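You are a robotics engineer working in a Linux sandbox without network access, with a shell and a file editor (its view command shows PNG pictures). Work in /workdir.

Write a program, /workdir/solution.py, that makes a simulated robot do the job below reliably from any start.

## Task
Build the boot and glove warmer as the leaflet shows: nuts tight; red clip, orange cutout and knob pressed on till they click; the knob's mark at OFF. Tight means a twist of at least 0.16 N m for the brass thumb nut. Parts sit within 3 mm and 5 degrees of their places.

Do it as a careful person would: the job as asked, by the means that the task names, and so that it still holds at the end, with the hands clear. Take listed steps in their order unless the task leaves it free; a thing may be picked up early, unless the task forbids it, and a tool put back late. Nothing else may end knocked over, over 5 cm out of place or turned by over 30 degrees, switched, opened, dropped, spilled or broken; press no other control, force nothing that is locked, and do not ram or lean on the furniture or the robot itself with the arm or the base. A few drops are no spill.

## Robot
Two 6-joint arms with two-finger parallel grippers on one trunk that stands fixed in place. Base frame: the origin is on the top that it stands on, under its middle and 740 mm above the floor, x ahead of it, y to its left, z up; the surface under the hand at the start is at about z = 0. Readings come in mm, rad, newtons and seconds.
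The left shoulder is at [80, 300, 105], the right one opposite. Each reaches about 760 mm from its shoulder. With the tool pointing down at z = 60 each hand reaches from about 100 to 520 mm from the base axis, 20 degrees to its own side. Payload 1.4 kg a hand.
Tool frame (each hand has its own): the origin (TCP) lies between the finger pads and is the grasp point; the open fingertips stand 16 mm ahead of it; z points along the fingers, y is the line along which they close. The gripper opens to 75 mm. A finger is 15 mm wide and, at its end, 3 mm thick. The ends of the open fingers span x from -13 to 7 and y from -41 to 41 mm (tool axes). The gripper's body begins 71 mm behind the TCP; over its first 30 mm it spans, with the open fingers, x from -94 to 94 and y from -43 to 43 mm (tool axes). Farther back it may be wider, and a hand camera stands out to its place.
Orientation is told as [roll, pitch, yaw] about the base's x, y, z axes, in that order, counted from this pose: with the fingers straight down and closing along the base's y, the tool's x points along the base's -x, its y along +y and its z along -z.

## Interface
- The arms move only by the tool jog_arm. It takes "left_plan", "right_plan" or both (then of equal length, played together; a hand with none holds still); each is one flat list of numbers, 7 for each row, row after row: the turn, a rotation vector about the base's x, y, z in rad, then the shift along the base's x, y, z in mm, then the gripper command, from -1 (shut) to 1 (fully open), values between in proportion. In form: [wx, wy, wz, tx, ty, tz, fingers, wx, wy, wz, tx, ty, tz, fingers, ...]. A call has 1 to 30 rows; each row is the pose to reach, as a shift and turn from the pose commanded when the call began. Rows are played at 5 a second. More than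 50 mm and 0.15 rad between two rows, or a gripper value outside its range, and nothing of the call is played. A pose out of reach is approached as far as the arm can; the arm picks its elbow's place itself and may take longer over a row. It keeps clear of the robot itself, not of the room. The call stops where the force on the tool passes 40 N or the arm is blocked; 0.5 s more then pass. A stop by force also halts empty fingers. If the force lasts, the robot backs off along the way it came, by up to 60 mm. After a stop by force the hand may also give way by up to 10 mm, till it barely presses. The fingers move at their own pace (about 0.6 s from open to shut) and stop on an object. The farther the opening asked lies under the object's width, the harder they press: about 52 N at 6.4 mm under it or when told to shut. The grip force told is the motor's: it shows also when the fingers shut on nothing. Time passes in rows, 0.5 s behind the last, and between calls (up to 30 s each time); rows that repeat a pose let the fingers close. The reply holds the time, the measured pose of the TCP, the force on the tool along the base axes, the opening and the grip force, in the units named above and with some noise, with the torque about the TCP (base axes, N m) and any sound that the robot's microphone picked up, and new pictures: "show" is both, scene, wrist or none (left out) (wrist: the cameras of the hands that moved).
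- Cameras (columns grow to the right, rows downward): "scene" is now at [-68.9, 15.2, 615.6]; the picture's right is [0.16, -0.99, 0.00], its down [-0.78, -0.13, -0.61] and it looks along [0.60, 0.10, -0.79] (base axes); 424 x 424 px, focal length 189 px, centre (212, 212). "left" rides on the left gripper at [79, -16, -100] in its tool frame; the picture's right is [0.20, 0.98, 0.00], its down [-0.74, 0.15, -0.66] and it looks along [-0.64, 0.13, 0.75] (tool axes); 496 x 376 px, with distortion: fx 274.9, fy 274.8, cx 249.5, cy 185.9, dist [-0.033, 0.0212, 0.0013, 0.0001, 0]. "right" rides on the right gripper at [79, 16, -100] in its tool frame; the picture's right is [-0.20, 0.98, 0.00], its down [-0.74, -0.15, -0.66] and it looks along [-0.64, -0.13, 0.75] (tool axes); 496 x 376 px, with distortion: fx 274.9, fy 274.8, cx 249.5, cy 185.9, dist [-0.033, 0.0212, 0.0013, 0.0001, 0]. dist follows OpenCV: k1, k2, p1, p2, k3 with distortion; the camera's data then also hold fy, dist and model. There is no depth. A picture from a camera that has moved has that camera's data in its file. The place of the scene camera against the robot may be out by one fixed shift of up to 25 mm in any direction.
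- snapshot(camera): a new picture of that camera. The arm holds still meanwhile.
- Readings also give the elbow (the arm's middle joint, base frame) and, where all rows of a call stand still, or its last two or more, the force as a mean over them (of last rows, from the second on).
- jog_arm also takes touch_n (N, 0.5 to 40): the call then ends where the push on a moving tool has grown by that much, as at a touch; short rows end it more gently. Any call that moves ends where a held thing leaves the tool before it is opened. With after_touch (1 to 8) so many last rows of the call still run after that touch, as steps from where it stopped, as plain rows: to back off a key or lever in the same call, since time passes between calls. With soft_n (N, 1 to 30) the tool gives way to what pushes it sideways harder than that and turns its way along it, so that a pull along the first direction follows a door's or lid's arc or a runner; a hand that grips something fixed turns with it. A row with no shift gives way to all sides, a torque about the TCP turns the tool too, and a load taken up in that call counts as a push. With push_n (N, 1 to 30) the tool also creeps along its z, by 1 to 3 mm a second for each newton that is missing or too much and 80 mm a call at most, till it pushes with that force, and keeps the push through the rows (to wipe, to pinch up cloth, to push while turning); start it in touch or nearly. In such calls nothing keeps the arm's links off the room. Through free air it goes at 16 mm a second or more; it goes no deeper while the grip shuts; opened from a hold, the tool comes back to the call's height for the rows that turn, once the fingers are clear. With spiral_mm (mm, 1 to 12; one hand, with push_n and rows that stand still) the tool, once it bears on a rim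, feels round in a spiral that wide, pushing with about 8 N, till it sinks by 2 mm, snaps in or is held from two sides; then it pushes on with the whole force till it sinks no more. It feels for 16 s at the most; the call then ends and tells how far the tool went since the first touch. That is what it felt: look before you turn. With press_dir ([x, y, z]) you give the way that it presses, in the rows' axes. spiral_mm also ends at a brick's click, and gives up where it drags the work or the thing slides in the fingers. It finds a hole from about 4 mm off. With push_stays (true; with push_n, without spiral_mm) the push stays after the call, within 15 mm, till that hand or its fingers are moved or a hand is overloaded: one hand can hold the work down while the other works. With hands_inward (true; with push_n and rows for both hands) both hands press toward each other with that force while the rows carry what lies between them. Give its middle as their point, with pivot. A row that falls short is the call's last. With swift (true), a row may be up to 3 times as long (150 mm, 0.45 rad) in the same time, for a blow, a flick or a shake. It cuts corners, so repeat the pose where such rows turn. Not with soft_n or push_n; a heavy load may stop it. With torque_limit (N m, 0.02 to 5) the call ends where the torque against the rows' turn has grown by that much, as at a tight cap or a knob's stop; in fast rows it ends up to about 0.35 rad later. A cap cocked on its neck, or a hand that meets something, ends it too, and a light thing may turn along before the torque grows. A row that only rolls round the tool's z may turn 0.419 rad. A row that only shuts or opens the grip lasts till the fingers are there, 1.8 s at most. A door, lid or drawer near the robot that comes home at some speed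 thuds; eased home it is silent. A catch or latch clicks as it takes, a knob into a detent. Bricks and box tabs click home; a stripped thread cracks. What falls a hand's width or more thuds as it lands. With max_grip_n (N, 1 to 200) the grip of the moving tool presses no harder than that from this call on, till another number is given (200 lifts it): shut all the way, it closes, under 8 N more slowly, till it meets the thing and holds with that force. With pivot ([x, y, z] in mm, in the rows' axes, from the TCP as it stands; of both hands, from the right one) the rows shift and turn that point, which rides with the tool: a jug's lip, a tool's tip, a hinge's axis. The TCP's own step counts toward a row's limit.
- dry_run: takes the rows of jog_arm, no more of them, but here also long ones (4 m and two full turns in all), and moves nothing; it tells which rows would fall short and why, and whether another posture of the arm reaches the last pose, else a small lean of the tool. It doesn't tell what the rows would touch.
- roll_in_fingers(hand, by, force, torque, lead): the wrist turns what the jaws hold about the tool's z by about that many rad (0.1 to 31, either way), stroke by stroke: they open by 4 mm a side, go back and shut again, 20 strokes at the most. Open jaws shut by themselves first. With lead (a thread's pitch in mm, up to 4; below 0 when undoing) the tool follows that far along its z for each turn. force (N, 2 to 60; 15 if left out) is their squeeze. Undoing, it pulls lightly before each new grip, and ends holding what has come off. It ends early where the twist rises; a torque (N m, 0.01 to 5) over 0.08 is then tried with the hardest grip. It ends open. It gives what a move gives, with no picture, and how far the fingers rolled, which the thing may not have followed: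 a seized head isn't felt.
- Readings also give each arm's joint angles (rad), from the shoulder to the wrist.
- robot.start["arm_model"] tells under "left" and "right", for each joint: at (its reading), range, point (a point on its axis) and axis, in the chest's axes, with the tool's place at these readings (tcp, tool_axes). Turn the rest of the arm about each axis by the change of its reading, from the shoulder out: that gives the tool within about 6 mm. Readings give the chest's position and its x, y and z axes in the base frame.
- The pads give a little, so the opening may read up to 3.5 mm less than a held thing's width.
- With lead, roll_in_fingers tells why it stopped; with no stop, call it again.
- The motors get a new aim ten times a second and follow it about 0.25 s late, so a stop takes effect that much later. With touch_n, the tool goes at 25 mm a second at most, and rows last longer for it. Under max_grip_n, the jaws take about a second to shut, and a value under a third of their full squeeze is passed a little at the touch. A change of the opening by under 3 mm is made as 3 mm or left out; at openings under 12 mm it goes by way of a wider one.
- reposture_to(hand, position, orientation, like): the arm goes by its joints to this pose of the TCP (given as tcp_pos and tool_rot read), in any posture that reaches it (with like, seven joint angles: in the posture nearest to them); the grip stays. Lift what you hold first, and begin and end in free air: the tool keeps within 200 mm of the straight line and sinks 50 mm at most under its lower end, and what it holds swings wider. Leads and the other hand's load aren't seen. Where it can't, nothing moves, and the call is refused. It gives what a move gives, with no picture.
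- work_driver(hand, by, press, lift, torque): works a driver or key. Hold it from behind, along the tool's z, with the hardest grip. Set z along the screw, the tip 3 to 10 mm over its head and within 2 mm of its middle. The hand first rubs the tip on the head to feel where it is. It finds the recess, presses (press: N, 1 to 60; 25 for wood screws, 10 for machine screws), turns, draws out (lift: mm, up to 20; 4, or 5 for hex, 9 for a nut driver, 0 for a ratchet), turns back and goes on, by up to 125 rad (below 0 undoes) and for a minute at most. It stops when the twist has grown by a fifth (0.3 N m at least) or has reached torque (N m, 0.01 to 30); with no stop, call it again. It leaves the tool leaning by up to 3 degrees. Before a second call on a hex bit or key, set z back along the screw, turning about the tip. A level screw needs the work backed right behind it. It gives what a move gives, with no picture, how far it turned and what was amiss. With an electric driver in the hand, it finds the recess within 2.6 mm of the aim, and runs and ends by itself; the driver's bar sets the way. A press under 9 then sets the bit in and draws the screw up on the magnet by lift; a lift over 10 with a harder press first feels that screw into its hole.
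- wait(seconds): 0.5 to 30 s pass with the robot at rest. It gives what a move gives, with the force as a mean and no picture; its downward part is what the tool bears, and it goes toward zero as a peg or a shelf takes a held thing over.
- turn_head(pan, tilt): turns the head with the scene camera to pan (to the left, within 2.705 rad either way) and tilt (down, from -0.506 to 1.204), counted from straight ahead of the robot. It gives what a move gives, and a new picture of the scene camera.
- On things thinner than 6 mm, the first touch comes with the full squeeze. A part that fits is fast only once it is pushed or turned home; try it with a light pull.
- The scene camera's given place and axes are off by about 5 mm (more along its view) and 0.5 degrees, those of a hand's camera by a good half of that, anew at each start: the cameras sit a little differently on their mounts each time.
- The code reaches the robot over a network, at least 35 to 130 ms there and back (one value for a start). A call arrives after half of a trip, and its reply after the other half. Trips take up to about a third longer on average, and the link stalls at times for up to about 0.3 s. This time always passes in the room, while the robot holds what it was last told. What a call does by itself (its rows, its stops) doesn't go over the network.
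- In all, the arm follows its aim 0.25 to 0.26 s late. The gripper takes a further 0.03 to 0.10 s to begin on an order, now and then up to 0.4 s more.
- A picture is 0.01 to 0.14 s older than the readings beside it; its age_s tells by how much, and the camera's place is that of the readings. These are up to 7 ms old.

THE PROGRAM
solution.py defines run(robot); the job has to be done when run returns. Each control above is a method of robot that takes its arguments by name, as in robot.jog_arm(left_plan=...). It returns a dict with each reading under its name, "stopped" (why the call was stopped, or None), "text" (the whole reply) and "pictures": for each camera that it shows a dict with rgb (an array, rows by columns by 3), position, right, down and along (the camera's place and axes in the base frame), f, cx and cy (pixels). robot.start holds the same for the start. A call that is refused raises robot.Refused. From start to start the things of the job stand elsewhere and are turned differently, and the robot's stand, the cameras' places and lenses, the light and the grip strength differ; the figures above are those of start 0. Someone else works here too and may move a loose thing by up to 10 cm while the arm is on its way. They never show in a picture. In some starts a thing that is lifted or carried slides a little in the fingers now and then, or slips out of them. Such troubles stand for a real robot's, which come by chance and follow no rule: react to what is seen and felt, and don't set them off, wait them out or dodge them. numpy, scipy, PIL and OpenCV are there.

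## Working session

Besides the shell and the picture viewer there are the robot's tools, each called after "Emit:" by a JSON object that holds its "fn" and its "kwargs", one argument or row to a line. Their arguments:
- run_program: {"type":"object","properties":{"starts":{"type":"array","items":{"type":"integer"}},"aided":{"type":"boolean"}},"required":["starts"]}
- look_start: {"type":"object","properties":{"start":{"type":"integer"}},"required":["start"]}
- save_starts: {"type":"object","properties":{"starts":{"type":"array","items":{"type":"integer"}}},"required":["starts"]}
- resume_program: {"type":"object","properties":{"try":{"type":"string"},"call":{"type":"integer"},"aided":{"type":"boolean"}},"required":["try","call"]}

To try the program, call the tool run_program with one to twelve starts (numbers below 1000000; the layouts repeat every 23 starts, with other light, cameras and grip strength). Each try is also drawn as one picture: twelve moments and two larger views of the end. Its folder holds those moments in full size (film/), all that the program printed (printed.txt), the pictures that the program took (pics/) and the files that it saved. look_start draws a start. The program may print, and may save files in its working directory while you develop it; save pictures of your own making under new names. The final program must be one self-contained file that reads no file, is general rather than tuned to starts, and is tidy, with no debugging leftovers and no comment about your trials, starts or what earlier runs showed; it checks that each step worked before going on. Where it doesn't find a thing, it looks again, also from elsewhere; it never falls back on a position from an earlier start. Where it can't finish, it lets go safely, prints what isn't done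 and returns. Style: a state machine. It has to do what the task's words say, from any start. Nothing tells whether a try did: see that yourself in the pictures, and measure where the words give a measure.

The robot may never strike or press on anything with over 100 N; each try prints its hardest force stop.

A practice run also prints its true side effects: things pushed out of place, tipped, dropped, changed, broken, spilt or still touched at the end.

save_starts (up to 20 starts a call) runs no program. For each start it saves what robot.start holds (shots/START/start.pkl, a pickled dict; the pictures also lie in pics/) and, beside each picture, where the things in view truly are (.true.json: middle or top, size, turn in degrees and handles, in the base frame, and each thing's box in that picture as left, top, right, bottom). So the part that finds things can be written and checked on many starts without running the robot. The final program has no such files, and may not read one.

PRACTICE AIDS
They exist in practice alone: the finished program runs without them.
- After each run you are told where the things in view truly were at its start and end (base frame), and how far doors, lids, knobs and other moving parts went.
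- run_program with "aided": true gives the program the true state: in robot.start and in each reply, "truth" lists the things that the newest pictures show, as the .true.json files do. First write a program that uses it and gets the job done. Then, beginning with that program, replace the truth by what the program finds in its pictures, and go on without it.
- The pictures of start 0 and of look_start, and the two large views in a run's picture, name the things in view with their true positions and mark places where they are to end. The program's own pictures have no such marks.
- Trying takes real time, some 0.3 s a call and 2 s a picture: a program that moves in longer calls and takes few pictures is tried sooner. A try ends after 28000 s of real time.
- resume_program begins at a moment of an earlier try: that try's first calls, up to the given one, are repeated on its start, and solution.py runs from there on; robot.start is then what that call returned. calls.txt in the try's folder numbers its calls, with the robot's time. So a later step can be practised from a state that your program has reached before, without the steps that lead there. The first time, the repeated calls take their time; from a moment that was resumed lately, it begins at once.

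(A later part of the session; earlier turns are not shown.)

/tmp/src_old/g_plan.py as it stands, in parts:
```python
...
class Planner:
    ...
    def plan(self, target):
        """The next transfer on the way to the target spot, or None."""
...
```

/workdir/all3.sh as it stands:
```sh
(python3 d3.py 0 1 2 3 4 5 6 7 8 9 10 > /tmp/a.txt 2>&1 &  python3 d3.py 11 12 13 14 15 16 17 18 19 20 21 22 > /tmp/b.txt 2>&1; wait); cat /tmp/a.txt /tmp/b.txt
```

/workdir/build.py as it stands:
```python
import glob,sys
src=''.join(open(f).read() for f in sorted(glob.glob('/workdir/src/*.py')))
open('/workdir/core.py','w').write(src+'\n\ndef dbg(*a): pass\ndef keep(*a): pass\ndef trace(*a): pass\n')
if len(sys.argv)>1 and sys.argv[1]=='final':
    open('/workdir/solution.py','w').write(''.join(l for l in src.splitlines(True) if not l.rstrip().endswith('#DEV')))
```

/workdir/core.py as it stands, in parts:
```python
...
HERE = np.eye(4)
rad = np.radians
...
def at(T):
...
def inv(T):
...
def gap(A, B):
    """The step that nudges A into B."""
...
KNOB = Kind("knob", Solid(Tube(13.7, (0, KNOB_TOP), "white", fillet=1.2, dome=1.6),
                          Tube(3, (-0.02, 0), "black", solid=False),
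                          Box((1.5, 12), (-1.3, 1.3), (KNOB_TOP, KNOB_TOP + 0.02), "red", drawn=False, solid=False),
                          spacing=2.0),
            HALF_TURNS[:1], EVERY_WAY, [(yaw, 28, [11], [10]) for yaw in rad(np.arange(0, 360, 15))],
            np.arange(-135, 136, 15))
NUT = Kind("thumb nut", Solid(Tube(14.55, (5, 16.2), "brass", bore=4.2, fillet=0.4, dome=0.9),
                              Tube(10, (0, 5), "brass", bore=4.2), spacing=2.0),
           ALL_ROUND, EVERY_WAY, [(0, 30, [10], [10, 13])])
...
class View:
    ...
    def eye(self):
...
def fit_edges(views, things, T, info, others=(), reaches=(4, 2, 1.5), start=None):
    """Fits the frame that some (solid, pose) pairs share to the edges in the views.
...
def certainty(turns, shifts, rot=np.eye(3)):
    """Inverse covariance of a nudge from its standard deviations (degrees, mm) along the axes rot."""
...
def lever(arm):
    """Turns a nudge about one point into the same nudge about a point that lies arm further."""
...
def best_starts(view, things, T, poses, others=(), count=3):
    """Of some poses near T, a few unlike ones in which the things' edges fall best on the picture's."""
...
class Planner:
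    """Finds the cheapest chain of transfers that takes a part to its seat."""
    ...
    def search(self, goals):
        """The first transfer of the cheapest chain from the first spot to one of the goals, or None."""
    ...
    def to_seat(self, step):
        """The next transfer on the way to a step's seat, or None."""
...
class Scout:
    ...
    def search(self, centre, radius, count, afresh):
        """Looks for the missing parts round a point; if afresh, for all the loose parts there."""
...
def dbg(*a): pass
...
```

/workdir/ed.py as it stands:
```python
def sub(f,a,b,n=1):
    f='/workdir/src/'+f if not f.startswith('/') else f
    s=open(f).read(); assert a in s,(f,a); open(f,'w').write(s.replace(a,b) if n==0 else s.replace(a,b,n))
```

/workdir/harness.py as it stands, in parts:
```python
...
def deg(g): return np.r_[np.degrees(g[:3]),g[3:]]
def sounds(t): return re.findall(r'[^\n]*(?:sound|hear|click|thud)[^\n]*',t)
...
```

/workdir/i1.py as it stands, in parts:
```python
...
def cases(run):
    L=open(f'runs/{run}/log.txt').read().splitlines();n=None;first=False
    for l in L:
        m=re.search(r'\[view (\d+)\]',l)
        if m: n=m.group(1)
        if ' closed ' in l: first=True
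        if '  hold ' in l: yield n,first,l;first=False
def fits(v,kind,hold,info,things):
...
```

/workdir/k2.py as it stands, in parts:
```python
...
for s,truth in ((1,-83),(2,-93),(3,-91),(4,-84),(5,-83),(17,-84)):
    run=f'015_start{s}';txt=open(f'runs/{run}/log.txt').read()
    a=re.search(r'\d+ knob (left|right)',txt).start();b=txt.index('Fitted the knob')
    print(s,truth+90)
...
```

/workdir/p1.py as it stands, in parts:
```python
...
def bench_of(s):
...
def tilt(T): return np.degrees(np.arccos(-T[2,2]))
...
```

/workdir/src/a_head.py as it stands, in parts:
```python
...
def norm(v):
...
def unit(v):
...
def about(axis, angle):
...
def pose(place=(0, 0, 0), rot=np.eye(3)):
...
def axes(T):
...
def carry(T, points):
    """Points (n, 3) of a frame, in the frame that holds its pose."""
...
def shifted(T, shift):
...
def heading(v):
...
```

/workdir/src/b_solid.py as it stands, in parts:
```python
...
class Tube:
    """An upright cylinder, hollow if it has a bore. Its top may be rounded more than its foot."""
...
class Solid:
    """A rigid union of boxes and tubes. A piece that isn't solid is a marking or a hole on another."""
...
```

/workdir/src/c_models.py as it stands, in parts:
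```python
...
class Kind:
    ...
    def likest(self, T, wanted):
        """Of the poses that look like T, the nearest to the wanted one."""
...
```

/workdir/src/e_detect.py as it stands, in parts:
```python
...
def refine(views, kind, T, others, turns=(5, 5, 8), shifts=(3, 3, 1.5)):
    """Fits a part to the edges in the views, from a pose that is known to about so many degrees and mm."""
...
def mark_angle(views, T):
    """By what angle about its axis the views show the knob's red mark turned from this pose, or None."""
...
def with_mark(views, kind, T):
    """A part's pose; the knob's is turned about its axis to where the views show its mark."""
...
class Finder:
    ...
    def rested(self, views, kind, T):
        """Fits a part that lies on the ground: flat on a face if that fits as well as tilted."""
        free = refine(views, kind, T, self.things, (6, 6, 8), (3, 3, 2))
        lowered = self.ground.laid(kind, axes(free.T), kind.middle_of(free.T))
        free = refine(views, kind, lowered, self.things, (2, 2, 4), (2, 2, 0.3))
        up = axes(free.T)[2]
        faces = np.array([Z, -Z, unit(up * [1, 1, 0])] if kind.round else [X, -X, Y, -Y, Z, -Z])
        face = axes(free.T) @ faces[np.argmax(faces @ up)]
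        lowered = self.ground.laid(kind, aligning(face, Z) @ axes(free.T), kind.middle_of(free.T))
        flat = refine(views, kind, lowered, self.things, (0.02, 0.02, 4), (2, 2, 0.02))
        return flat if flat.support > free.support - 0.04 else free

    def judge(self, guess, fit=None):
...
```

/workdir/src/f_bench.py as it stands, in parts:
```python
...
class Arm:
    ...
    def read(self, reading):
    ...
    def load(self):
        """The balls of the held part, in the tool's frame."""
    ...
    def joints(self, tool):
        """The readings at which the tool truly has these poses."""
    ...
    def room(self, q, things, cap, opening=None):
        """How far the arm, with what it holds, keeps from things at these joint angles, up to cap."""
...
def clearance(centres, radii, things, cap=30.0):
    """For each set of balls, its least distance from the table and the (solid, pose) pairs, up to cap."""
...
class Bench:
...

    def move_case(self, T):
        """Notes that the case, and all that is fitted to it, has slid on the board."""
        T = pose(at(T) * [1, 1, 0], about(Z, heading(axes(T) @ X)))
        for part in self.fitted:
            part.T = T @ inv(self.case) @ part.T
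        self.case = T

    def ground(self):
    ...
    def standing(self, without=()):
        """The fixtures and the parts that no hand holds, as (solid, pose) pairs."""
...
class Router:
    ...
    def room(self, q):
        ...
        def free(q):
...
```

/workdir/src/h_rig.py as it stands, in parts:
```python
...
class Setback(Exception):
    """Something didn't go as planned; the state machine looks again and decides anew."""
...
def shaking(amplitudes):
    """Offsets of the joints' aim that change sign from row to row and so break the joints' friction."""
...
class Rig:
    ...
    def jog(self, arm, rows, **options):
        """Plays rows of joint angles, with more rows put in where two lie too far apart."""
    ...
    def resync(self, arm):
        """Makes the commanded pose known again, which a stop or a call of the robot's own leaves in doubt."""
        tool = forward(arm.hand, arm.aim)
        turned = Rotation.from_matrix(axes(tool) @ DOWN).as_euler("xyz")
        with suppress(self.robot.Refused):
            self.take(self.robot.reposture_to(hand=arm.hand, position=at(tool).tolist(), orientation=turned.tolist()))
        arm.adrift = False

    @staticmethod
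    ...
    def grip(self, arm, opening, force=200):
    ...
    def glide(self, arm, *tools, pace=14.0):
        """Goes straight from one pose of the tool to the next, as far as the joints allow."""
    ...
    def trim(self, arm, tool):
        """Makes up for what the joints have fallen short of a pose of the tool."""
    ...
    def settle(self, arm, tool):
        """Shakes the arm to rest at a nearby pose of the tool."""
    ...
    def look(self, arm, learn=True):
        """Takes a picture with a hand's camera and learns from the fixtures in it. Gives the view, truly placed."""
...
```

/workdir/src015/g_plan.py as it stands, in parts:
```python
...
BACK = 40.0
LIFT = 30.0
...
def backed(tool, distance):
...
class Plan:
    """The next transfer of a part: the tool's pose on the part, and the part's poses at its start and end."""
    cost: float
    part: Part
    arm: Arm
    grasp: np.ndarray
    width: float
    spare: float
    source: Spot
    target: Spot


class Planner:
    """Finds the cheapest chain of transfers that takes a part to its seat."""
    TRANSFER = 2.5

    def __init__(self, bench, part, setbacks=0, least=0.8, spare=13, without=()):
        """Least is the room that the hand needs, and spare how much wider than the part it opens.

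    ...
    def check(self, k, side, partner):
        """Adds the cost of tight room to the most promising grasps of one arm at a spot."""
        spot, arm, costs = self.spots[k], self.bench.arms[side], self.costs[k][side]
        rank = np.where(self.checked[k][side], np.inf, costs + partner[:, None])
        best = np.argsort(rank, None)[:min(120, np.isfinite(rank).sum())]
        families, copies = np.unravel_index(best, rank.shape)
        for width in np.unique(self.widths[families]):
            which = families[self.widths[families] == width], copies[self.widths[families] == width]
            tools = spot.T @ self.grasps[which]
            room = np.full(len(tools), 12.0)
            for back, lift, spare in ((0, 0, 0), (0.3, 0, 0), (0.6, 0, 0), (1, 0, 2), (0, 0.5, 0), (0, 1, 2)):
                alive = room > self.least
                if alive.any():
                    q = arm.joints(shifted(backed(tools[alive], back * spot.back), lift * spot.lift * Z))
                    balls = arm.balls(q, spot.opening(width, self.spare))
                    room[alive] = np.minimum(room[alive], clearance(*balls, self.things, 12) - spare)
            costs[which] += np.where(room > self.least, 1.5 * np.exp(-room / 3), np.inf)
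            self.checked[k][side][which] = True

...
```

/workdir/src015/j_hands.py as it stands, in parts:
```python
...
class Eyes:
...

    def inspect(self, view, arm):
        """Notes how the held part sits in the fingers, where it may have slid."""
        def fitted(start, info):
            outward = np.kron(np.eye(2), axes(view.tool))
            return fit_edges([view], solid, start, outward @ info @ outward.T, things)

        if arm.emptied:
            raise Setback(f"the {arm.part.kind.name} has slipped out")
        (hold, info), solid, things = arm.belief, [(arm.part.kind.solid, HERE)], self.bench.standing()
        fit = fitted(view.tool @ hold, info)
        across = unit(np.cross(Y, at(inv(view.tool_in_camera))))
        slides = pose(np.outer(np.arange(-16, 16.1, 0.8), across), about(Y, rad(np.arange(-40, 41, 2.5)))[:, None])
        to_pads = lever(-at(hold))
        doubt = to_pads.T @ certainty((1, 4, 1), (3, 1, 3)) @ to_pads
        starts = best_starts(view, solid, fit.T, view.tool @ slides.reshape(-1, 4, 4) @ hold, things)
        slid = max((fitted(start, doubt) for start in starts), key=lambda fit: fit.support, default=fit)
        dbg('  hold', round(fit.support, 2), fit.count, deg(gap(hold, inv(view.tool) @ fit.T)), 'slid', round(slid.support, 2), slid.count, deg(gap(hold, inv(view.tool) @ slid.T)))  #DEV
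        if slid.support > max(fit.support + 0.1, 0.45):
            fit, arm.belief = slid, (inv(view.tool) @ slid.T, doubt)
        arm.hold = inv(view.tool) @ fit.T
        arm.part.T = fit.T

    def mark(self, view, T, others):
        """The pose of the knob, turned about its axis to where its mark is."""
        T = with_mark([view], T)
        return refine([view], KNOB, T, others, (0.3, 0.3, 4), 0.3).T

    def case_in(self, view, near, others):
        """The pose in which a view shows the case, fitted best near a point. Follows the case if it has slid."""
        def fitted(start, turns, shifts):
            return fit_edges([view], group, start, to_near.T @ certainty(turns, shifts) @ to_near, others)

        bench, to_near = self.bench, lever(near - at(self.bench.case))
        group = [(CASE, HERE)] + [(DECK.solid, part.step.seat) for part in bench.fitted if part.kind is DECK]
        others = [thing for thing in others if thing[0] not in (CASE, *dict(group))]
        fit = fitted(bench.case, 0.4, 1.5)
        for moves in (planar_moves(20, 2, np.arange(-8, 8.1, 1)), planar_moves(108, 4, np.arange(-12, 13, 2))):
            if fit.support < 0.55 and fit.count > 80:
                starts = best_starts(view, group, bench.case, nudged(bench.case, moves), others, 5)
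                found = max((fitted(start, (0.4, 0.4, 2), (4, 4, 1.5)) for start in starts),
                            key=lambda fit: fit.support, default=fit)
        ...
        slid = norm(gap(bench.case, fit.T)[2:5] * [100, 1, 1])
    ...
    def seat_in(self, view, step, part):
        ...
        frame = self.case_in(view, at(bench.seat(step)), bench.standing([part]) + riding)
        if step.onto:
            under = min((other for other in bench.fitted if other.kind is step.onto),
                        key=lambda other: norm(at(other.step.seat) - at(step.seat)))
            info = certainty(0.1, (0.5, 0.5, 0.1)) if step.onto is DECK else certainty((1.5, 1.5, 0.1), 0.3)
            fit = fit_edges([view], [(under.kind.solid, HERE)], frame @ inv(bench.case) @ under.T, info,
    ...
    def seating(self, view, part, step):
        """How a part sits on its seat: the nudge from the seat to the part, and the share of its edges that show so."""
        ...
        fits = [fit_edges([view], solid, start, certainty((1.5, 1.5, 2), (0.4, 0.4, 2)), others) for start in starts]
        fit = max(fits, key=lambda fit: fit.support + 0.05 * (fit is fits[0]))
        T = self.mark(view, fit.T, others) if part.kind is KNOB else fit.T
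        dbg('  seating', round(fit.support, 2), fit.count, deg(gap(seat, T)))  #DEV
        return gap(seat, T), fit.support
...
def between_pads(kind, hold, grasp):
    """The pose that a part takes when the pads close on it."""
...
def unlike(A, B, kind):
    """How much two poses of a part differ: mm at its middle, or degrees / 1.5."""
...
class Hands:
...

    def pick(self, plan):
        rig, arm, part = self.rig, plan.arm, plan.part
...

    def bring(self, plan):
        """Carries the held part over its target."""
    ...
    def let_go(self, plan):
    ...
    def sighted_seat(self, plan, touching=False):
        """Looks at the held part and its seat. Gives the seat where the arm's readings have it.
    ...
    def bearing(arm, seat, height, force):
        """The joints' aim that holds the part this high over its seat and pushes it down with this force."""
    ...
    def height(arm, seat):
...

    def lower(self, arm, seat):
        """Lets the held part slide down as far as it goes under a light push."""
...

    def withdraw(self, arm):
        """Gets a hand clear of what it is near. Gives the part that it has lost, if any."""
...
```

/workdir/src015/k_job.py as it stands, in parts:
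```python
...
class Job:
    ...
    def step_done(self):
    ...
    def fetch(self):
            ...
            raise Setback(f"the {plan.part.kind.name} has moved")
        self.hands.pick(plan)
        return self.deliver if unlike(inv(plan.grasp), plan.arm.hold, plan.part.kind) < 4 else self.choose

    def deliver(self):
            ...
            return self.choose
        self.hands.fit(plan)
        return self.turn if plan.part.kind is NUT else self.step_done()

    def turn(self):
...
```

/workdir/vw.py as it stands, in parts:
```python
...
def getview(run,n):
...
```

```bash
cd /workdir && python3 - <<'E'
from ed import sub
sub('h_rig.py','''orientation=turned.tolist()))
        arm.adrift = False
''','''orientation=turned.tolist()))
            arm.adrift = False
''')
sub('g_plan.py','''            for back, lift, spare in ((0, 0, 0), (0.3, 0, 0), (0.6, 0, 0), (1, 0, 2), (0, 0.5, 0), (0, 1, 2)):
                alive = room > self.least
                if alive.any():
                    q = arm.joints(shifted(backed(tools[alive], back * spot.back), lift * spot.lift * Z))
                    balls = arm.balls(q, spot.opening(width, self.spare))
                    room[alive] = np.minimum(room[alive], clearance(*balls, self.things, 12) - spare)
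''','''            wide = spot.opening(width, self.spare)
            for opening, back, lift, spare in ((wide, 0, 0, 0), (width, 0, 0, 0), (wide, 0.3, 0, 0), (wide, 0.6, 0, 0),
                                               (wide, 1, 0, 2), (width, 0, 0.5, 0), (width, 0, 1, 2)):
                alive = room > self.least
                if alive.any():
                    q = arm.joints(shifted(backed(tools[alive], back * spot.back), lift * spot.lift * Z))
                    room[alive] = np.minimum(room[alive], clearance(*arm.balls(q, opening), self.things, 12) - spare)
''')
s=open('src/j_hands.py').read()
a=s.index('    def inspect(self');b=s.index('    def case_in')
s=s[:a]+'''    def inspect(self, view, arm):
        """Notes how the held part sits in the fingers, where it may have slid or even turned."""
        def fitted(start, info):
            outward = np.kron(np.eye(2), axes(view.tool))
            return fit_edges([view], solid, start, outward @ info @ outward.T, things)

        kind = arm.part.kind
        if arm.emptied:
            raise Setback(f"the {kind.name} has slipped out")
        (hold, info), solid, things = arm.belief, [(kind.solid, HERE)], self.bench.standing()
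        fit = fitted(view.tool @ hold, info)
        dbg('  hold', round(fit.even, 2), fit.count, deg(gap(hold, inv(view.tool) @ fit.T)))  #DEV
        across, to_pads = unit(np.cross(Y, at(inv(view.tool_in_camera)))), lever(-at(hold))
        for most, spread, gain in ((0, 1, 0.1), (40, 4, 0.06 + 0.7 / np.sqrt(fit.count + 1))):
            turns = about(Y, rad(np.arange(-most, most + 1, 2.5)))
            slides = pose(np.outer(np.arange(-16, 16.1, 0.8), across), turns[:, None]).reshape(-1, 4, 4)
            doubt = to_pads.T @ certainty((1, spread, 1), (3, 1, 3)) @ to_pads
            starts = best_starts(view, solid, fit.T, view.tool @ slides @ hold, things)
            slid = max((fitted(start, doubt) for start in starts), key=lambda fit: fit.even, default=fit)
            if slid.even > max(fit.even + gain, 0.45):
                dbg('  slid', round(slid.even, 2), slid.count, deg(gap(hold, inv(view.tool) @ slid.T)))  #DEV
                fit, arm.belief = slid, (inv(view.tool) @ slid.T, doubt)
        arm.part.T = with_mark([view], kind, fit.T)
        arm.hold = inv(view.tool) @ arm.part.T
        arm.belief = arm.belief[0] @ inv(fit.T) @ arm.part.T, arm.belief[1]

'''+s[b:]
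s=s.replace('''        fit = max(fits, key=lambda fit: fit.support + 0.05 * (fit is fits[0]))
        T = self.mark(view, fit.T, others) if part.kind is KNOB else fit.T
''','''        fit = max(fits, key=lambda fit: fit.even + 0.05 * (fit is fits[0]))
        T = with_mark([view], part.kind, fit.T)
''')
a=s.index('    def pick(self');b=s.index('    def bring')
s=s[:a]+'''    def grasp(self, plan):
        rig, arm, part = self.rig, plan.arm, plan.part
        tool = part.T @ plan.grasp
        rig.glide(arm, backed(tool, 0.7 * BACK), tool)
        rig.trim(arm, tool)
        rig.grip(arm, 0)
        dbg('  closed', arm.opening, plan.width, deg(gap(tool, arm.tool)))  #DEV
        if abs(arm.opening + 1.5 - plan.width) > 4:
            raise Setback(f"the grasp on the {part.kind.name} failed")
        arm.part, arm.width = part, plan.width
        arm.hold = between_pads(part.kind, inv(arm.tool) @ part.T, plan.grasp)
        to_pads = lever(-at(arm.hold))
        arm.belief = arm.hold, to_pads.T @ certainty((1, 2, 1), (1.0, 1.0, 0.8)) @ to_pads

    def lift(self, arm):
        self.rig.glide(arm, shifted(arm.tool, LIFT * Z))
        self.eyes.inspect(self.rig.look(arm), arm)

'''+s[b:]
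a=s.index('    def lower(self');b=s.index('    def withdraw')
s=s[:a]+'''    def lower(self, arm, seat, force):
        """Lets the held part slide down as far as it goes under a light push."""
        for _ in range(12):
            before = self.height(arm, seat)
            rows = [self.bearing(arm, seat, max(before - drop, 0), force) for drop in (2, 4, 6, 8, 8, 8)]
            self.rig.jog(arm, rows + shaking(np.r_[np.full(5, 0.024), 0]))
            dbg('  lower', deg(gap(seat, arm.tool @ arm.hold)), arm.force)  #DEV
            if not 0.3 < self.height(arm, seat) < before - 1:
                break

    def seek(self, arm, seat, step):
        """Shakes the held part down onto its seat's rim. Tells whether it has gone in."""
        light = 8 if step.snug else 3
        heights, forces = [3, 2, 1, 0, -0.5] + 8 * [-1], 6 * [0] + [0.5, 1, 1.5, 2, 3, light, light]
        rows = [self.bearing(arm, seat, step.depth + height, force) for height, force in zip(heights, forces)]
        self.rig.jog(arm, rows + shaking(np.r_[np.full(12, 0.024), 0]))
        dbg('  seek', deg(gap(seat, arm.tool @ arm.hold)), arm.force)  #DEV
        if self.height(arm, seat) < step.depth - 2:
            self.lower(arm, seat, light - 1)
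        return self.rig.clicked or self.height(arm, seat) < step.caught

    def enter(self, plan):
        """Finds the way into the seat, in a spiral if need be. Gives the seat where the arm's readings have it."""
        def hover():
            return shifted(seat, aside + (step.depth + 4) * Z) @ inv(arm.hold)

        rig, arm, step = self.rig, plan.arm, plan.target.step
        seat, rig.heard = self.sighted_seat(plan), ""
        rig.glide(arm, shifted(seat, (step.depth + 5) * Z) @ inv(arm.hold))
        for attempt in range(14):
            aside = 0.45 * np.sqrt(max(0, attempt - 2)) * about(Z, 2.4 * attempt) @ X
            rig.settle(arm, hover())
            if attempt % 4 == 0:
                seat = self.sighted_seat(plan)
                if unlike(hover() @ arm.hold, arm.tool @ arm.hold, step.kind) > 2.5:
                    rig.settle(arm, hover())
            dbg('  hover', deg(gap(seat, arm.tool @ arm.hold)), aside)  #DEV
            if self.seek(arm, shifted(seat, aside), step):
                return seat
            if attempt < 2:
                seat = self.sighted_seat(plan, touching=True)
                dbg('  touching', deg(gap(seat, arm.tool @ arm.hold)))  #DEV
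        raise Setback(f"the {step.kind.name} didn't find its seat")

    def press(self, arm, seat, step):
        """Pushes the held part home, harder and harder, and eases off again."""
        rig, force = self.rig, 8 if step.snug else 4
        for _ in range(20):
            before = self.height(arm, seat)
            if rig.clicked or arm.emptied or (force > 20 and before < 1.2 and not step.clicks):
                break
            rows = np.linspace(arm.aim, self.bearing(arm, seat, max(0, before - 1), force), 3)[1:]
            try:
                rig.jog(arm, np.vstack([rows, rows[-1] + shaking(np.r_[np.full(3, 0.02), 0])]))
            except Stop:
                rig.resync(arm)
            dbg('  push', force, deg(gap(seat, arm.tool @ arm.hold)), arm.force, sounds(rig.heard))  #DEV
            force += 4 * (self.height(arm, seat) > before - 1.5)
            if force > step.push:
                break
        rows = np.linspace(arm.aim, self.bearing(arm, seat, max(0, self.height(arm, seat)), 0), 5)[1:]
        rig.jog(arm, rows + shaking(np.array([0, 0.02, 0.015, 0])))
        dbg('  eased', deg(gap(seat, arm.tool @ arm.hold)), arm.force)  #DEV

    def fit(self, plan, seat, wary):
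        """Presses the held part into its seat, lets go and checks how it sits. Gives the nudge from its seat to it.

        A click is proof enough; else both feel and sight must speak against the part, or, if wary, sight alone.
        """
        arm, part, step = plan.arm, plan.part, plan.target.step
        under = self.bench.carrier(step)
        if under:
            seat = self.bench.seat(under.step) @ inv(under.T) @ seat if under.step.snug else seat
        self.press(arm, seat, step)
        if step.clicks and not self.rig.clicked:
            raise Setback(f"the {part.kind.name} didn't click")
        felt = self.height(arm, seat)
        self.let_go(plan)
        miss, support = self.eyes.seating(self.rig.look(arm), part, step)
        unseen, high = support < 0.42, miss[5] > step.home
        doubted = felt > step.home - 0.5 and (unseen or high) or wary and (unseen or miss[5] > step.home + 2)
        if doubted and not step.clicks:
            raise Setback(f"the {part.kind.name} doesn't sit right")
        part.T, part.step = shifted(self.bench.seat(step), miss[5] * Z * (part.kind is NUT)), step
        return miss

'''+s[b:]
s=s.replace('''        if step.onto:
            under = min((other for other in bench.fitted if other.kind is step.onto),
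                        key=lambda other: norm(at(other.step.seat) - at(step.seat)))
''','''        under = bench.carrier(step)
        if under:
''')
open('src/j_hands.py','w').write(s)
sub('f_bench.py','''    def move_case(self, T):''','''    def carrier(self, step):
        """The fitted part that takes a step's part; None where the case itself does."""
        return min((part for part in self.fitted if part.kind is step.onto),
                   key=lambda part: norm(at(part.step.seat) - at(step.seat)), default=None)

    def move_case(self, T):''')
sub('k_job.py','''        self.hands.pick(plan)
        return self.deliver if unlike(inv(plan.grasp), plan.arm.hold, plan.part.kind) < 4 else self.choose
''','''        self.hands.grasp(plan)
        if plan.half_done and (plan.target.step.snug or self.setbacks % 2):
            return self.reseat
        self.hands.lift(plan.arm)
        return self.deliver if unlike(inv(plan.grasp), plan.arm.hold, plan.part.kind) < 4 else self.choose
''')
sub('k_job.py','''        self.hands.fit(plan)
        return self.turn if plan.part.kind is NUT else self.step_done()
''','''        return self.after_fit(self.hands.fit(plan, self.hands.enter(plan), wary=True))

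    def reseat(self):
        """Presses a part home that has been found in its seat, but not at rest there."""
        plan, self.rig.heard = self.plan, ""
        plan.target.T = plan.part.kind.likest(plan.target.T, plan.part.T)
        return self.after_fit(self.hands.fit(plan, self.hands.sighted_seat(plan), wary=False))

    def after_fit(self, miss):
        kind = self.plan.part.kind
        return self.turn if kind is NUT or kind is KNOB and abs(miss[2]) > rad(2.5) else self.step_done()
''')
sub('g_plan.py','''    source: Spot
    target: Spot
''','''    source: Spot
    target: Spot

    @property
    def half_done(self):
        """Whether the part is in the seat that it is meant for already."""
        miss = gap(self.part.kind.likest(self.target.T, self.part.T), self.part.T)
        step = self.target.step
        return step is not None and norm(miss[:3]) < rad(7) and norm(miss[3:5]) < 4 and miss[5] < step.depth - 2
''')
E
python3 build.py && mkdir -p /tmp/x_start0 && cd /tmp/x_start0 && timeout 500 python3 -u /workdir/f1.py 5 0 3 7 10 14 2>&1 | tail -40 | cut -c1-160
```

```text
   98   hold 0.0 68 [ 0. -0.  0. -0. -0.  0.]
  103   [view 76]
  103   case 0.0 1047 [0. 0. 0. 0. 0. 0.] sight 0.0 996
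  103   hold 0.0 68 [-0. -0. -0. -0. -0. -0.]
  103   hover [-0.  -0.  -0.   0.1 -0.  24. ] [0. 0. 0.]
  106   seek [ 0.3  2.2 -0.  -5.   0.7  7.8] [0. 0. 0.]
  108   lower [ 0.3  2.   0.  -5.1  0.8 -9.9] [0. 0. 0.]
  109   eased [-0.  -0.   0.   0.2  0.  -0. ] [0. 0. 0.]
  113   [view 83]
  113   case 0.0 1047 [0. 0. 0. 0. 0. 0.] sight 0.0 1094
  113   seating 0.0 113 [ 0.  0.  0.  0.  0. -0.]
Fitted the short pipe.
  113 == choose call 83
  113 yellow nozzle left c3.9 w34 t15>15 [ -63. -290.    6.]>[-42.  52. 146.] hold[ 5. -0. 28.]
  117   [view 86]
  118   trim [ 0.  -0.  -0.1 -0.7 -0.5 -0.1]
  118   trim [ 0.  -0.  -0.1 -0.7 -0.5 -0.1]
  119   closed 33 34 [-0.   0.   0.1  0.7  0.5  0.1]
  121   [view 90]
  121   hold 0.0 41 [ 0. -0. -0.  0. -0. -0.]
  121 == deliver call 90
  125   [view 92]
  125   case 0.0 866 [0. 0. 0. 0. 0. 0.] sight 0.0 864
  125   under 0.0 96 [0. 0. 0. 0. 0. 0.]
  125   hold 0.0 41 [ 0.  0.  0. -0. -0. -0.]
  129   [view 95]
  129   case 0.0 860 [0. 0. 0. 0. 0. 0.] sight 0.0 855
  129   under 0.0 65 [0. 0. 0. 0. 0. 0.]
  129   hold 0.0 41 [ 0.  0. -0. -0. -0. -0.]
  129   hover [-0. -0. -0.  0. -0. 20.] [0. 0. 0.]
  133   seek [ 0.2  1.4  0.  -3.4  0.6 10.3] [0. 0. 0.]
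  134   lower [ 0.2  1.   0.  -2.4  0.5 -1. ] [0. 0. 0.]
  136   eased [ 0.   0.   0.  -0.1  0.  -0. ] [0. 0. 0.]
  139   [view 102]
  139   case 0.0 854 [0. 0. 0. 0. 0. 0.] sight 0.0 897
  139   under 0.0 51 [0. 0. 0. 0. 0. 0.]
  139   seating 0.0 67 [ 0.  0.  0.  0.  0. -0.]
Fitted the yellow nozzle.
  139 == choose call 102
  142 end; cpu 54 real 53
```

```bash
cd /workdir && cat > k8.py <<'E'
from vw import *
import re
for s,truth in ((1,-83),(2,-93),(3,-91),(4,-84),(5,-83),(17,-84)):
    run=f'015_start{s}';txt=open(f'runs/{run}/log.txt').read()
    a=re.search(r'\d+ knob (left|right)',txt).start();b=txt.index('Fitted the knob')
    out=[]
    for n in re.findall(r'\[view (\d+)\]',txt[a:b]):
        v=getview(run,n);T=[T for k,T in v.parts if k is KNOB][0]
        T=refine([v],KNOB,T,(),(0.3,0.3,1),1.0).T
        m=mark_angle([v],T);out.append((bool(v.held),m and round(np.degrees(heading(axes(T)@X)+m),1)))
    print(s,truth+90,[(h,m and float(m)) for h,m in out],round(np.degrees(heading(axes(v.d.get('case',HERE))@X)),1))
E
python3 k8.py
```

```text
1 7 [(False, -0.3), (True, 0.6), (True, 5.7), (True, 5.8), (False, 7.2)] 0.0
2 -3 [(False, 0.1), (True, -0.1), (True, -3.9), (True, -3.7), (False, -3.3)] 0.0
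3 -1 [(False, -0.1), (True, 0.9), (True, -2.0), (True, -2.7), (False, -1.4)] 0.0
4 6 [(False, 13.3), (True, 13.2), (True, 6.4), (True, 5.2), (False, 7.0)] 0.0
5 7 [(False, 97.8), (False, 97.9), (True, 95.3), (True, 4.5), (True, 4.4), (True, 5.5), (False, 7.6)] 0.0
17 6 [(False, -0.8), (True, -0.1), (True, 5.5), (True, 5.1), (False, 7.2)] 0.0
```

```bash
cd /workdir && time bash all3.sh
```

```text
0 26s med 0.4 EXTRA knob [ -60. -200.   16.]
1 27s med 0.5 
2 22s med 0.4 
3 28s med 0.6 red clip d0.9 tilt 10/0 dyaw 0
4 29s med 0.5 
5 36s med 1.0 heater d4.0 tilt 0/0 dyaw 1; dust filter d3.2 tilt 2/0 dyaw -1; charcoal filter d3.5 tilt 0/0 dyaw 1; yellow nozzle d3.5 tilt 0/0 dyaw 0; yellow nozzle d3.7 tilt 3/0 dyaw 0; thumb nut d3.7 tilt 0/0 dyaw 0; thumb nut d3.5 tilt 0/0 dyaw 0; knob d3.2 tilt 0/0 dyaw -1; orange cutout d0.5 tilt 7/0 dyaw 0
6 26s med 0.6 
7 24s med 0.5 
8 25s med 0.4 red clip d1.1 tilt 92/0 dyaw 0
9 25s med 0.4 
10 26s med 0.5 
11 24s med 0.5 EXTRA knob [ -60. -201.   16.]
12 24s med 0.7 dust filter d3.0 tilt 85/92 dyaw 0; thumb nut d1.4 tilt 0/6 dyaw 0
13 24s med 0.5 long pipe d4.7 tilt 90/90 dyaw 0
14 27s med 0.5 knob d1.0 tilt 6/0 dyaw -1; red clip d1.1 tilt 8/0 dyaw 0
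15 28s med 0.6 heater d2.2 tilt 85/90 dyaw 0
16 23s med 0.5 
17 21s med 0.5 
18 29s med 0.4 
19 26s med 0.5 
20 26s med 0.6 
21 24s med 0.5 EXTRA knob [ -60. -200.   16.]
22 29s med 0.7 red clip d0.4 tilt 9/0 dyaw 0
real	5m5.196s
user	9m52.279s
sys	0m2.207s
```

```bash
cd /workdir && python3 - <<'E'
from ed import sub
sub('e_detect.py','''        return flat if flat.support > free.support - 0.04 else free
''','''        uneven = np.ptp(self.ground.under(carry(free.T, kind.solid.corners))) > 0
        return flat if flat.support > free.support - (0.04 if uneven else 0.15) else free
''')
sub('e_detect.py','"""Fits a part that lies on the ground: flat on a face if that fits as well as tilted."""','"""Fits a part that lies on the ground: flat on a face, unless it fits clearly better tilted."""')
E
python3 build.py; python3 d3.py 3 8 14 22 12 > /tmp/a.txt 2>&1 & cd /workdir; sleep 1; python3 d3.py 5 15 13 > /tmp/b.txt 2>&1; wait; cat /tmp/a.txt /tmp/b.txt
(python3 p1.py 0 1 2 3 4 5 6 7 8 9 10 > /tmp/a.txt 2>&1 &  python3 p1.py 11 12 13 14 15 16 17 18 19 20 21 22 > /tmp/b.txt 2>&1; wait); cat /tmp/a.txt /tmp/b.txt
```

```text
3 29s med 0.4 
8 25s med 0.4 
14 26s med 0.5 
22 27s med 0.5 
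12 26s med 0.6 dust filter d1.3 tilt 101/92 dyaw 0; thumb nut d1.4 tilt 0/6 dyaw 0
5 38s med 1.0 heater d4.0 tilt 0/0 dyaw 1; dust filter d3.2 tilt 2/0 dyaw -1; charcoal filter d3.5 tilt 0/0 dyaw 1; yellow nozzle d3.5 tilt 0/0 dyaw 0; yellow nozzle d4.3 tilt 0/0 dyaw 0; thumb nut d3.6 tilt 0/0 dyaw 0; thumb nut d3.5 tilt 0/0 dyaw 0; knob d3.2 tilt 0/0 dyaw -1
15 30s med 0.6 
13 24s med 0.5 long pipe d4.7 tilt 90/90 dyaw 0
0 20 transfers 21s 
    orange cutout: r c15.7 w16 t6>0 @[-132. -488.]L | r c9.6 w16 t37>53 @[-145. -495.] | r c4.3 w16 t15>15
1 20 transfers 24s 
    orange cutout: r c15.4 w16 t7>0 @[ -10. -480.]L | r c9.5 w16 t37>53 @[-190. -210.] | l c4.1 w16 t15>15
2 20 transfers 24s 
    orange cutout: r c16.2 w16 t9>0 @[  20. -330.]L | r c9.7 w16 t37>53 @[-205.  -60.] | l c4.2 w16 t15>15
3 22 transfers 44s 
    orange cutout: r c15.9 w16 t2>0 @[  12. -272.]L | r c10.1 w16 t37>53 @[-205. -105.] | l c4.1 w16 t15>15 
    dust filter: r c12.4 w56 t0>0 @[ -70. -472.]L | r c8.3 w56 t37>53 @[ -70. -495.] | r c3.5 w12 t8>8
4 19 transfers 15s 
    orange cutout: NONE
5 19 transfers 8s
/workdir/p1.py:12: RuntimeWarning: invalid value encountered in arccos
  def tilt(T): return np.degrees(np.arccos(-T[2,2]))
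6 22 transfers 35s 
    orange cutout: r c15.4 w16 t6>0 @[  -2. -347.]L | r c9.5 w16 t37>53 @[-190. -195.] | l c4.1 w16 t15>15
7 21 transfers 29s 
    orange cutout: r c15.5 w16 t2>0 @[ -62. -482.]L | r c9.5 w16 t37>53 @[-190. -210.] | l c4.1 w16 t15>15
8 23 transfers 36s 
    orange cutout: r c16.2 w16 t6>0 @[-198. -257.]L | r c9.4 w16 t37>53 @[-190. -210.] | l c4.1 w16 t15>15
9 20 transfers 20s 
    orange cutout: r c15.5 w16 t6>0 @[ -78. -482.]L | r c9.5 w16 t37>53 @[ -85. -495.] | r c4.2 w16 t8>8
10 19 transfers 33s 
    orange cutout: r c15.4 w16 t8>8 @[-203. -218.]L | r c9.4 w16 t37>53 @[-190. -210.] | l c4.1 w16 t15>15 
    long pipe: NONE
11 22 transfers 39s 
    orange cutout: r c15.2 w16 t5>0 @[-177. -262.]L | r c9.4 w16 t37>53 @[-190. -210.] | l c4.1 w16 t15>15
/workdir/p1.py:12: RuntimeWarning: invalid value encountered in arccos
  def tilt(T): return np.degrees(np.arccos(-T[2,2]))
12 21 transfers 36s 
    orange cutout: r c14.4 w16 t8>8 @[ -55. -375.]L | r c9.0 w16 t45>45 @[-190. -210.] | l c4.1 w16 t15>15 
    blue nozzle: NONE
13 20 transfers 29s 
    orange cutout: r c15.9 w16 t8>8 @[-203. -218.]L | r c9.2 w16 t37>53 @[-130. -285.] | l c4.3 w16 t15>15
14 19 transfers 28s 
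    orange cutout: r c14.9 w16 t2>0 @[-145. -210.]L | r c9.2 w16 t37>53 @[-130. -195.] | l c4.1 w16 t15>15 
    knob: NONE
15 23 transfers 33s 
    orange cutout: r c15.2 w16 t14>0 @[ -40. -480.]L | r c9.4 w16 t37>53 @[-190. -210.] | l c4.0 w16 t15>15
16 21 transfers 35s 
    orange cutout: r c14.9 w16 t5>0 @[ -85. -300.]L | r c9.0 w16 t45>45 @[-190. -210.] | l c4.1 w16 t15>15 
    short pipe: l c13.9 w26 t38>38 @[-145.  315.]L | l c6.0 w26 t45>45
17 20 transfers 14s
18 20 transfers 29s 
    orange cutout: r c14.9 w16 t8>8 @[-205. -195.]L | r c9.2 w16 t37>53 @[-130. -195.] | l c4.3 w16 t15>15 
    knob: NONE
19 21 transfers 28s 
    orange cutout: r c15.3 w16 t7>0 @[ -40. -480.]L | r c9.6 w16 t37>53 @[-205. -105.] | l c4.1 w16 t15>15
20 22 transfers 43s 
    orange cutout: r c15.1 w16 t8>8 @[ -70. -360.]L | r c9.1 w16 t45>45 @[-190. -210.] | l c4.0 w16 t15>15
21 18 transfers 13s 
    orange cutout: NONE
22 20 transfers 25s 
    orange cutout: r c14.8 w16 t2>0 @[ -32. -482.]L | r c9.5 w16 t37>53 @[-190. -210.] | l c4.1 w16 t15>15
```

```bash
cd /workdir && cat > p4.py <<'E'
from p1 import *
for s,kind in ((4,CUTOUT),(21,CUTOUT),(10,LONG_PIPE),(12,BLUE_NOZZLE),(14,KNOB),(18,KNOB)):
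    b=bench_of(s);i=[st.kind for st in STEPS].index(kind)
    for st in STEPS[:i]:
        p=[p for p in b.parts if p.kind is st.kind and not p.step][0];p.T=st.seat;p.step=st
    for p in b.parts:
        if p.kind is kind:
            base=carry(inv(b.cal.base()),[p.middle])[0];res=[]
            for r in (98,85,58):
                core.BERTH=Solid(*[Tube(r,(0,135),xy=(60,300*sd)) for sd in(-1,1)])
                pl=Planner(b,p).to_seat(STEPS[i]);res.append(pl and f'{r}: {pl.arm.hand[0]} c{pl.cost:.1f} t{tilt(pl.source.T@pl.grasp):.0f}')
            print(s,kind.name,base.round(),'up',p.T[2,2].round(1),'dist',round(min(norm(base[:2]-(60,300*sd)) for sd in(-1,1))),res,flush=True)
E
python3 p4.py; ls *.py | wc -l; grep -n "meet the robot" runs/*/log.txt runs/016*/printed.txt 2>/dev/null | cut -c1-200 | head; cat solution.py | head -40
```

```text
4 orange cutout [ 459. -553.   14.] up -0.0 dist 473 [None, None, None]
21 orange cutout [ 513. -618.    8.] up -0.0 dist 554 [None, None, None]
10 long pipe [596. 588.  16.] up -0.0 dist 608 [None, None, None]
10 long pipe [591. 507.  16.] up -0.0 dist 570 ['98: l c7.6 t45', '85: l c7.6 t45', '58: l c7.6 t45']
12 blue nozzle [380. 540.  32.] up 1.0 dist 400 ['98: l c4.6 t30', '85: l c4.6 t30', '58: l c4.6 t30']
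12 blue nozzle [468. 242.  32.] up 1.0 dist 412 ['98: l c5.1 t30', '85: l c5.1 t30', '58: l c5.1 t30']
14 knob [ 165. -241.   16.] up 1.0 dist 121 [None, '85: r c8.9 t30', '58: r c5.0 t15']
18 knob [ 174. -288.   16.] up 1.0 dist 115 [None, '85: r c9.0 t30', '58: r c4.7 t0']
65
runs/015_start14/log.txt:45:  296 STOP ["right hand out of reach, approached as far as the arm can: row 4 (row 4: the arm would meet the robot's body; short by 4.0 mm and 0.0 rad)", "right joints allo
import sys,os
os.environ['OPENBLAS_NUM_THREADS']='1'
sys.path.insert(0,'/workdir')
from harness import *
def run(robot):
    rig=Rig(robot);rng=np.random.default_rng(1);out=[]
    for arm in rig.arms:
        rig.resync(arm);start=forward(arm.hand,arm.aim);n=0
        while n<260:
            b=rng.uniform([-2.0,-1.4,1.2,-1.5,-1.2,-2],[2.0,1.2,2.94,1.5,1.2,2])
            T=forward(arm.hand,b)
            if T[2,2]>0.15 or not 5<T[2,3]<350: continue
            c,r=arm_balls(arm.hand,b,75)
            if (c[:,2]-r).min()<0 or (TRUNK.distance(c)-r)[2:].min()>25: continue
            a=b.copy();a[1:3]=(0.2,1.7);a[0]*=.6
            if forward(arm.hand,a)[2,3]<20: a[1]=-.1
            q=np.vstack([np.linspace(arm.aim,a,4)[1:],np.linspace(a,b,40)[-27:]])
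            steps=gap(start,forward(arm.hand,q))
            if norm(steps[:,:3]).max()>3: continue
            try: r=robot.dry_run(**{arm.hand+'_plan':np.c_[steps,np.ones(len(q))].ravel().tolist()})
            except robot.Refused as e: r={'text':'REF '+str(e)}
            out.append((arm.hand,q,r['text']));n+=1
    pickle.dump(out,open('dry.pkl','wb'))
```

```bash
cd /workdir && ls runs/016*/ && cat k7.py && python3 - <<'E'
import pickle,glob,collections,re
D=pickle.load(open(glob.glob('runs/016*/dry.pkl')[0],'rb'))
C=collections.Counter(re.sub(r'[\d.]+','N',t)[:260] for h,q,t in D)
for k,v in C.most_common(12): print(v,k)
E
```

```text
calls.txt
dry.pkl
film
film.png
pics
printed.txt
solution.py
from k3 import *
out=[]
for name,half,idx in (('BLUE_NOZZLE',62,(0,3,5,8)),('YELLOW_NOZZLE',58,(0,3,5,8)),('CUTOUT',36,(0,3,6,9)),('NUT',42,(0,3,22,24))):
    kind=getattr(core,name);L=[x for x in approach_views(kind)]
    for i in idx:
        run,n,nxt=L[i%len(L)];v=getview(run,n)
        T=min([(k,T) for k,T in v.parts if k is kind],key=lambda i:norm(at(i[1])-at(v.tool)))[1]
        oth=[(k.solid,U) for k,U in v.parts if U is not T]
        T2=Finder([v],oth+[(BOARD,HERE)],BARE,np.random.default_rng(0)).near(kind,T);T=T if T2 is None else T2
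        out.append(crop(v,[(kind.solid,T)],kind.middle_of(T),half,330))
mont(out,'v/m.png',4,1,False)
234 every row is in reach
9 right hand would fall short: row N, N, N, N, N, N, N, N, N, N, N, N, N, N, N, N (row N: the arm would meet the robot's body; short by N mm and N rad; no clear posture reaches the last pose from here)
7 right hand would fall short: row N, N, N, N, N, N, N (row N: the arm would meet the robot's body; short by N mm and N rad; no clear posture reaches the last pose from here)
6 left hand would fall short: row N, N, N, N, N, N, N, N, N, N, N, N (row N: the arm would meet the robot's body; short by N mm and N rad; no clear posture reaches the last pose from here)
6 left hand would fall short: row N, N, N, N, N, N, N, N, N, N, N, N, N, N, N (row N: the arm would meet the robot's body; short by N mm and N rad; no clear posture reaches the last pose from here)
6 right hand would fall short: row N, N, N, N, N, N, N, N, N (row N: the arm would meet the robot's body; short by N mm and N rad; no clear posture reaches the last pose from here)
5 left hand would fall short: row N, N, N, N, N, N, N, N, N, N (row N: the arm would meet the robot's body; short by N mm and N rad; no clear posture reaches the last pose from here)
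5 right hand would fall short: row N, N, N, N, N, N, N, N, N, N, N, N, N, N, N (row N: the arm would meet the robot's body; short by N mm and N rad; no clear posture reaches the last pose from here)
5 right hand would fall short: row N, N, N, N, N, N, N, N, N, N, N, N, N, N, N, N, N (row N: the arm would meet the robot's body; short by N mm and N rad; no clear posture reaches the last pose from here)
5 right hand would fall short: row N, N, N, N, N, N, N, N (row N: the arm would meet the robot's body; short by N mm and N rad; no clear posture reaches the last pose from here)
4 left hand would fall short: row N, N, N, N, N, N (row N: the arm would meet the robot's body; short by N mm and N rad; no clear posture reaches the last pose from here; it does with the tool turned by [N, N, -N] rad about the base axes)
4 left hand would fall short: row N, N, N, N, N, N, N, N, N, N, N (row N: the arm would meet the robot's body; short by N mm and N rad; no clear posture reaches the last pose from here)
```

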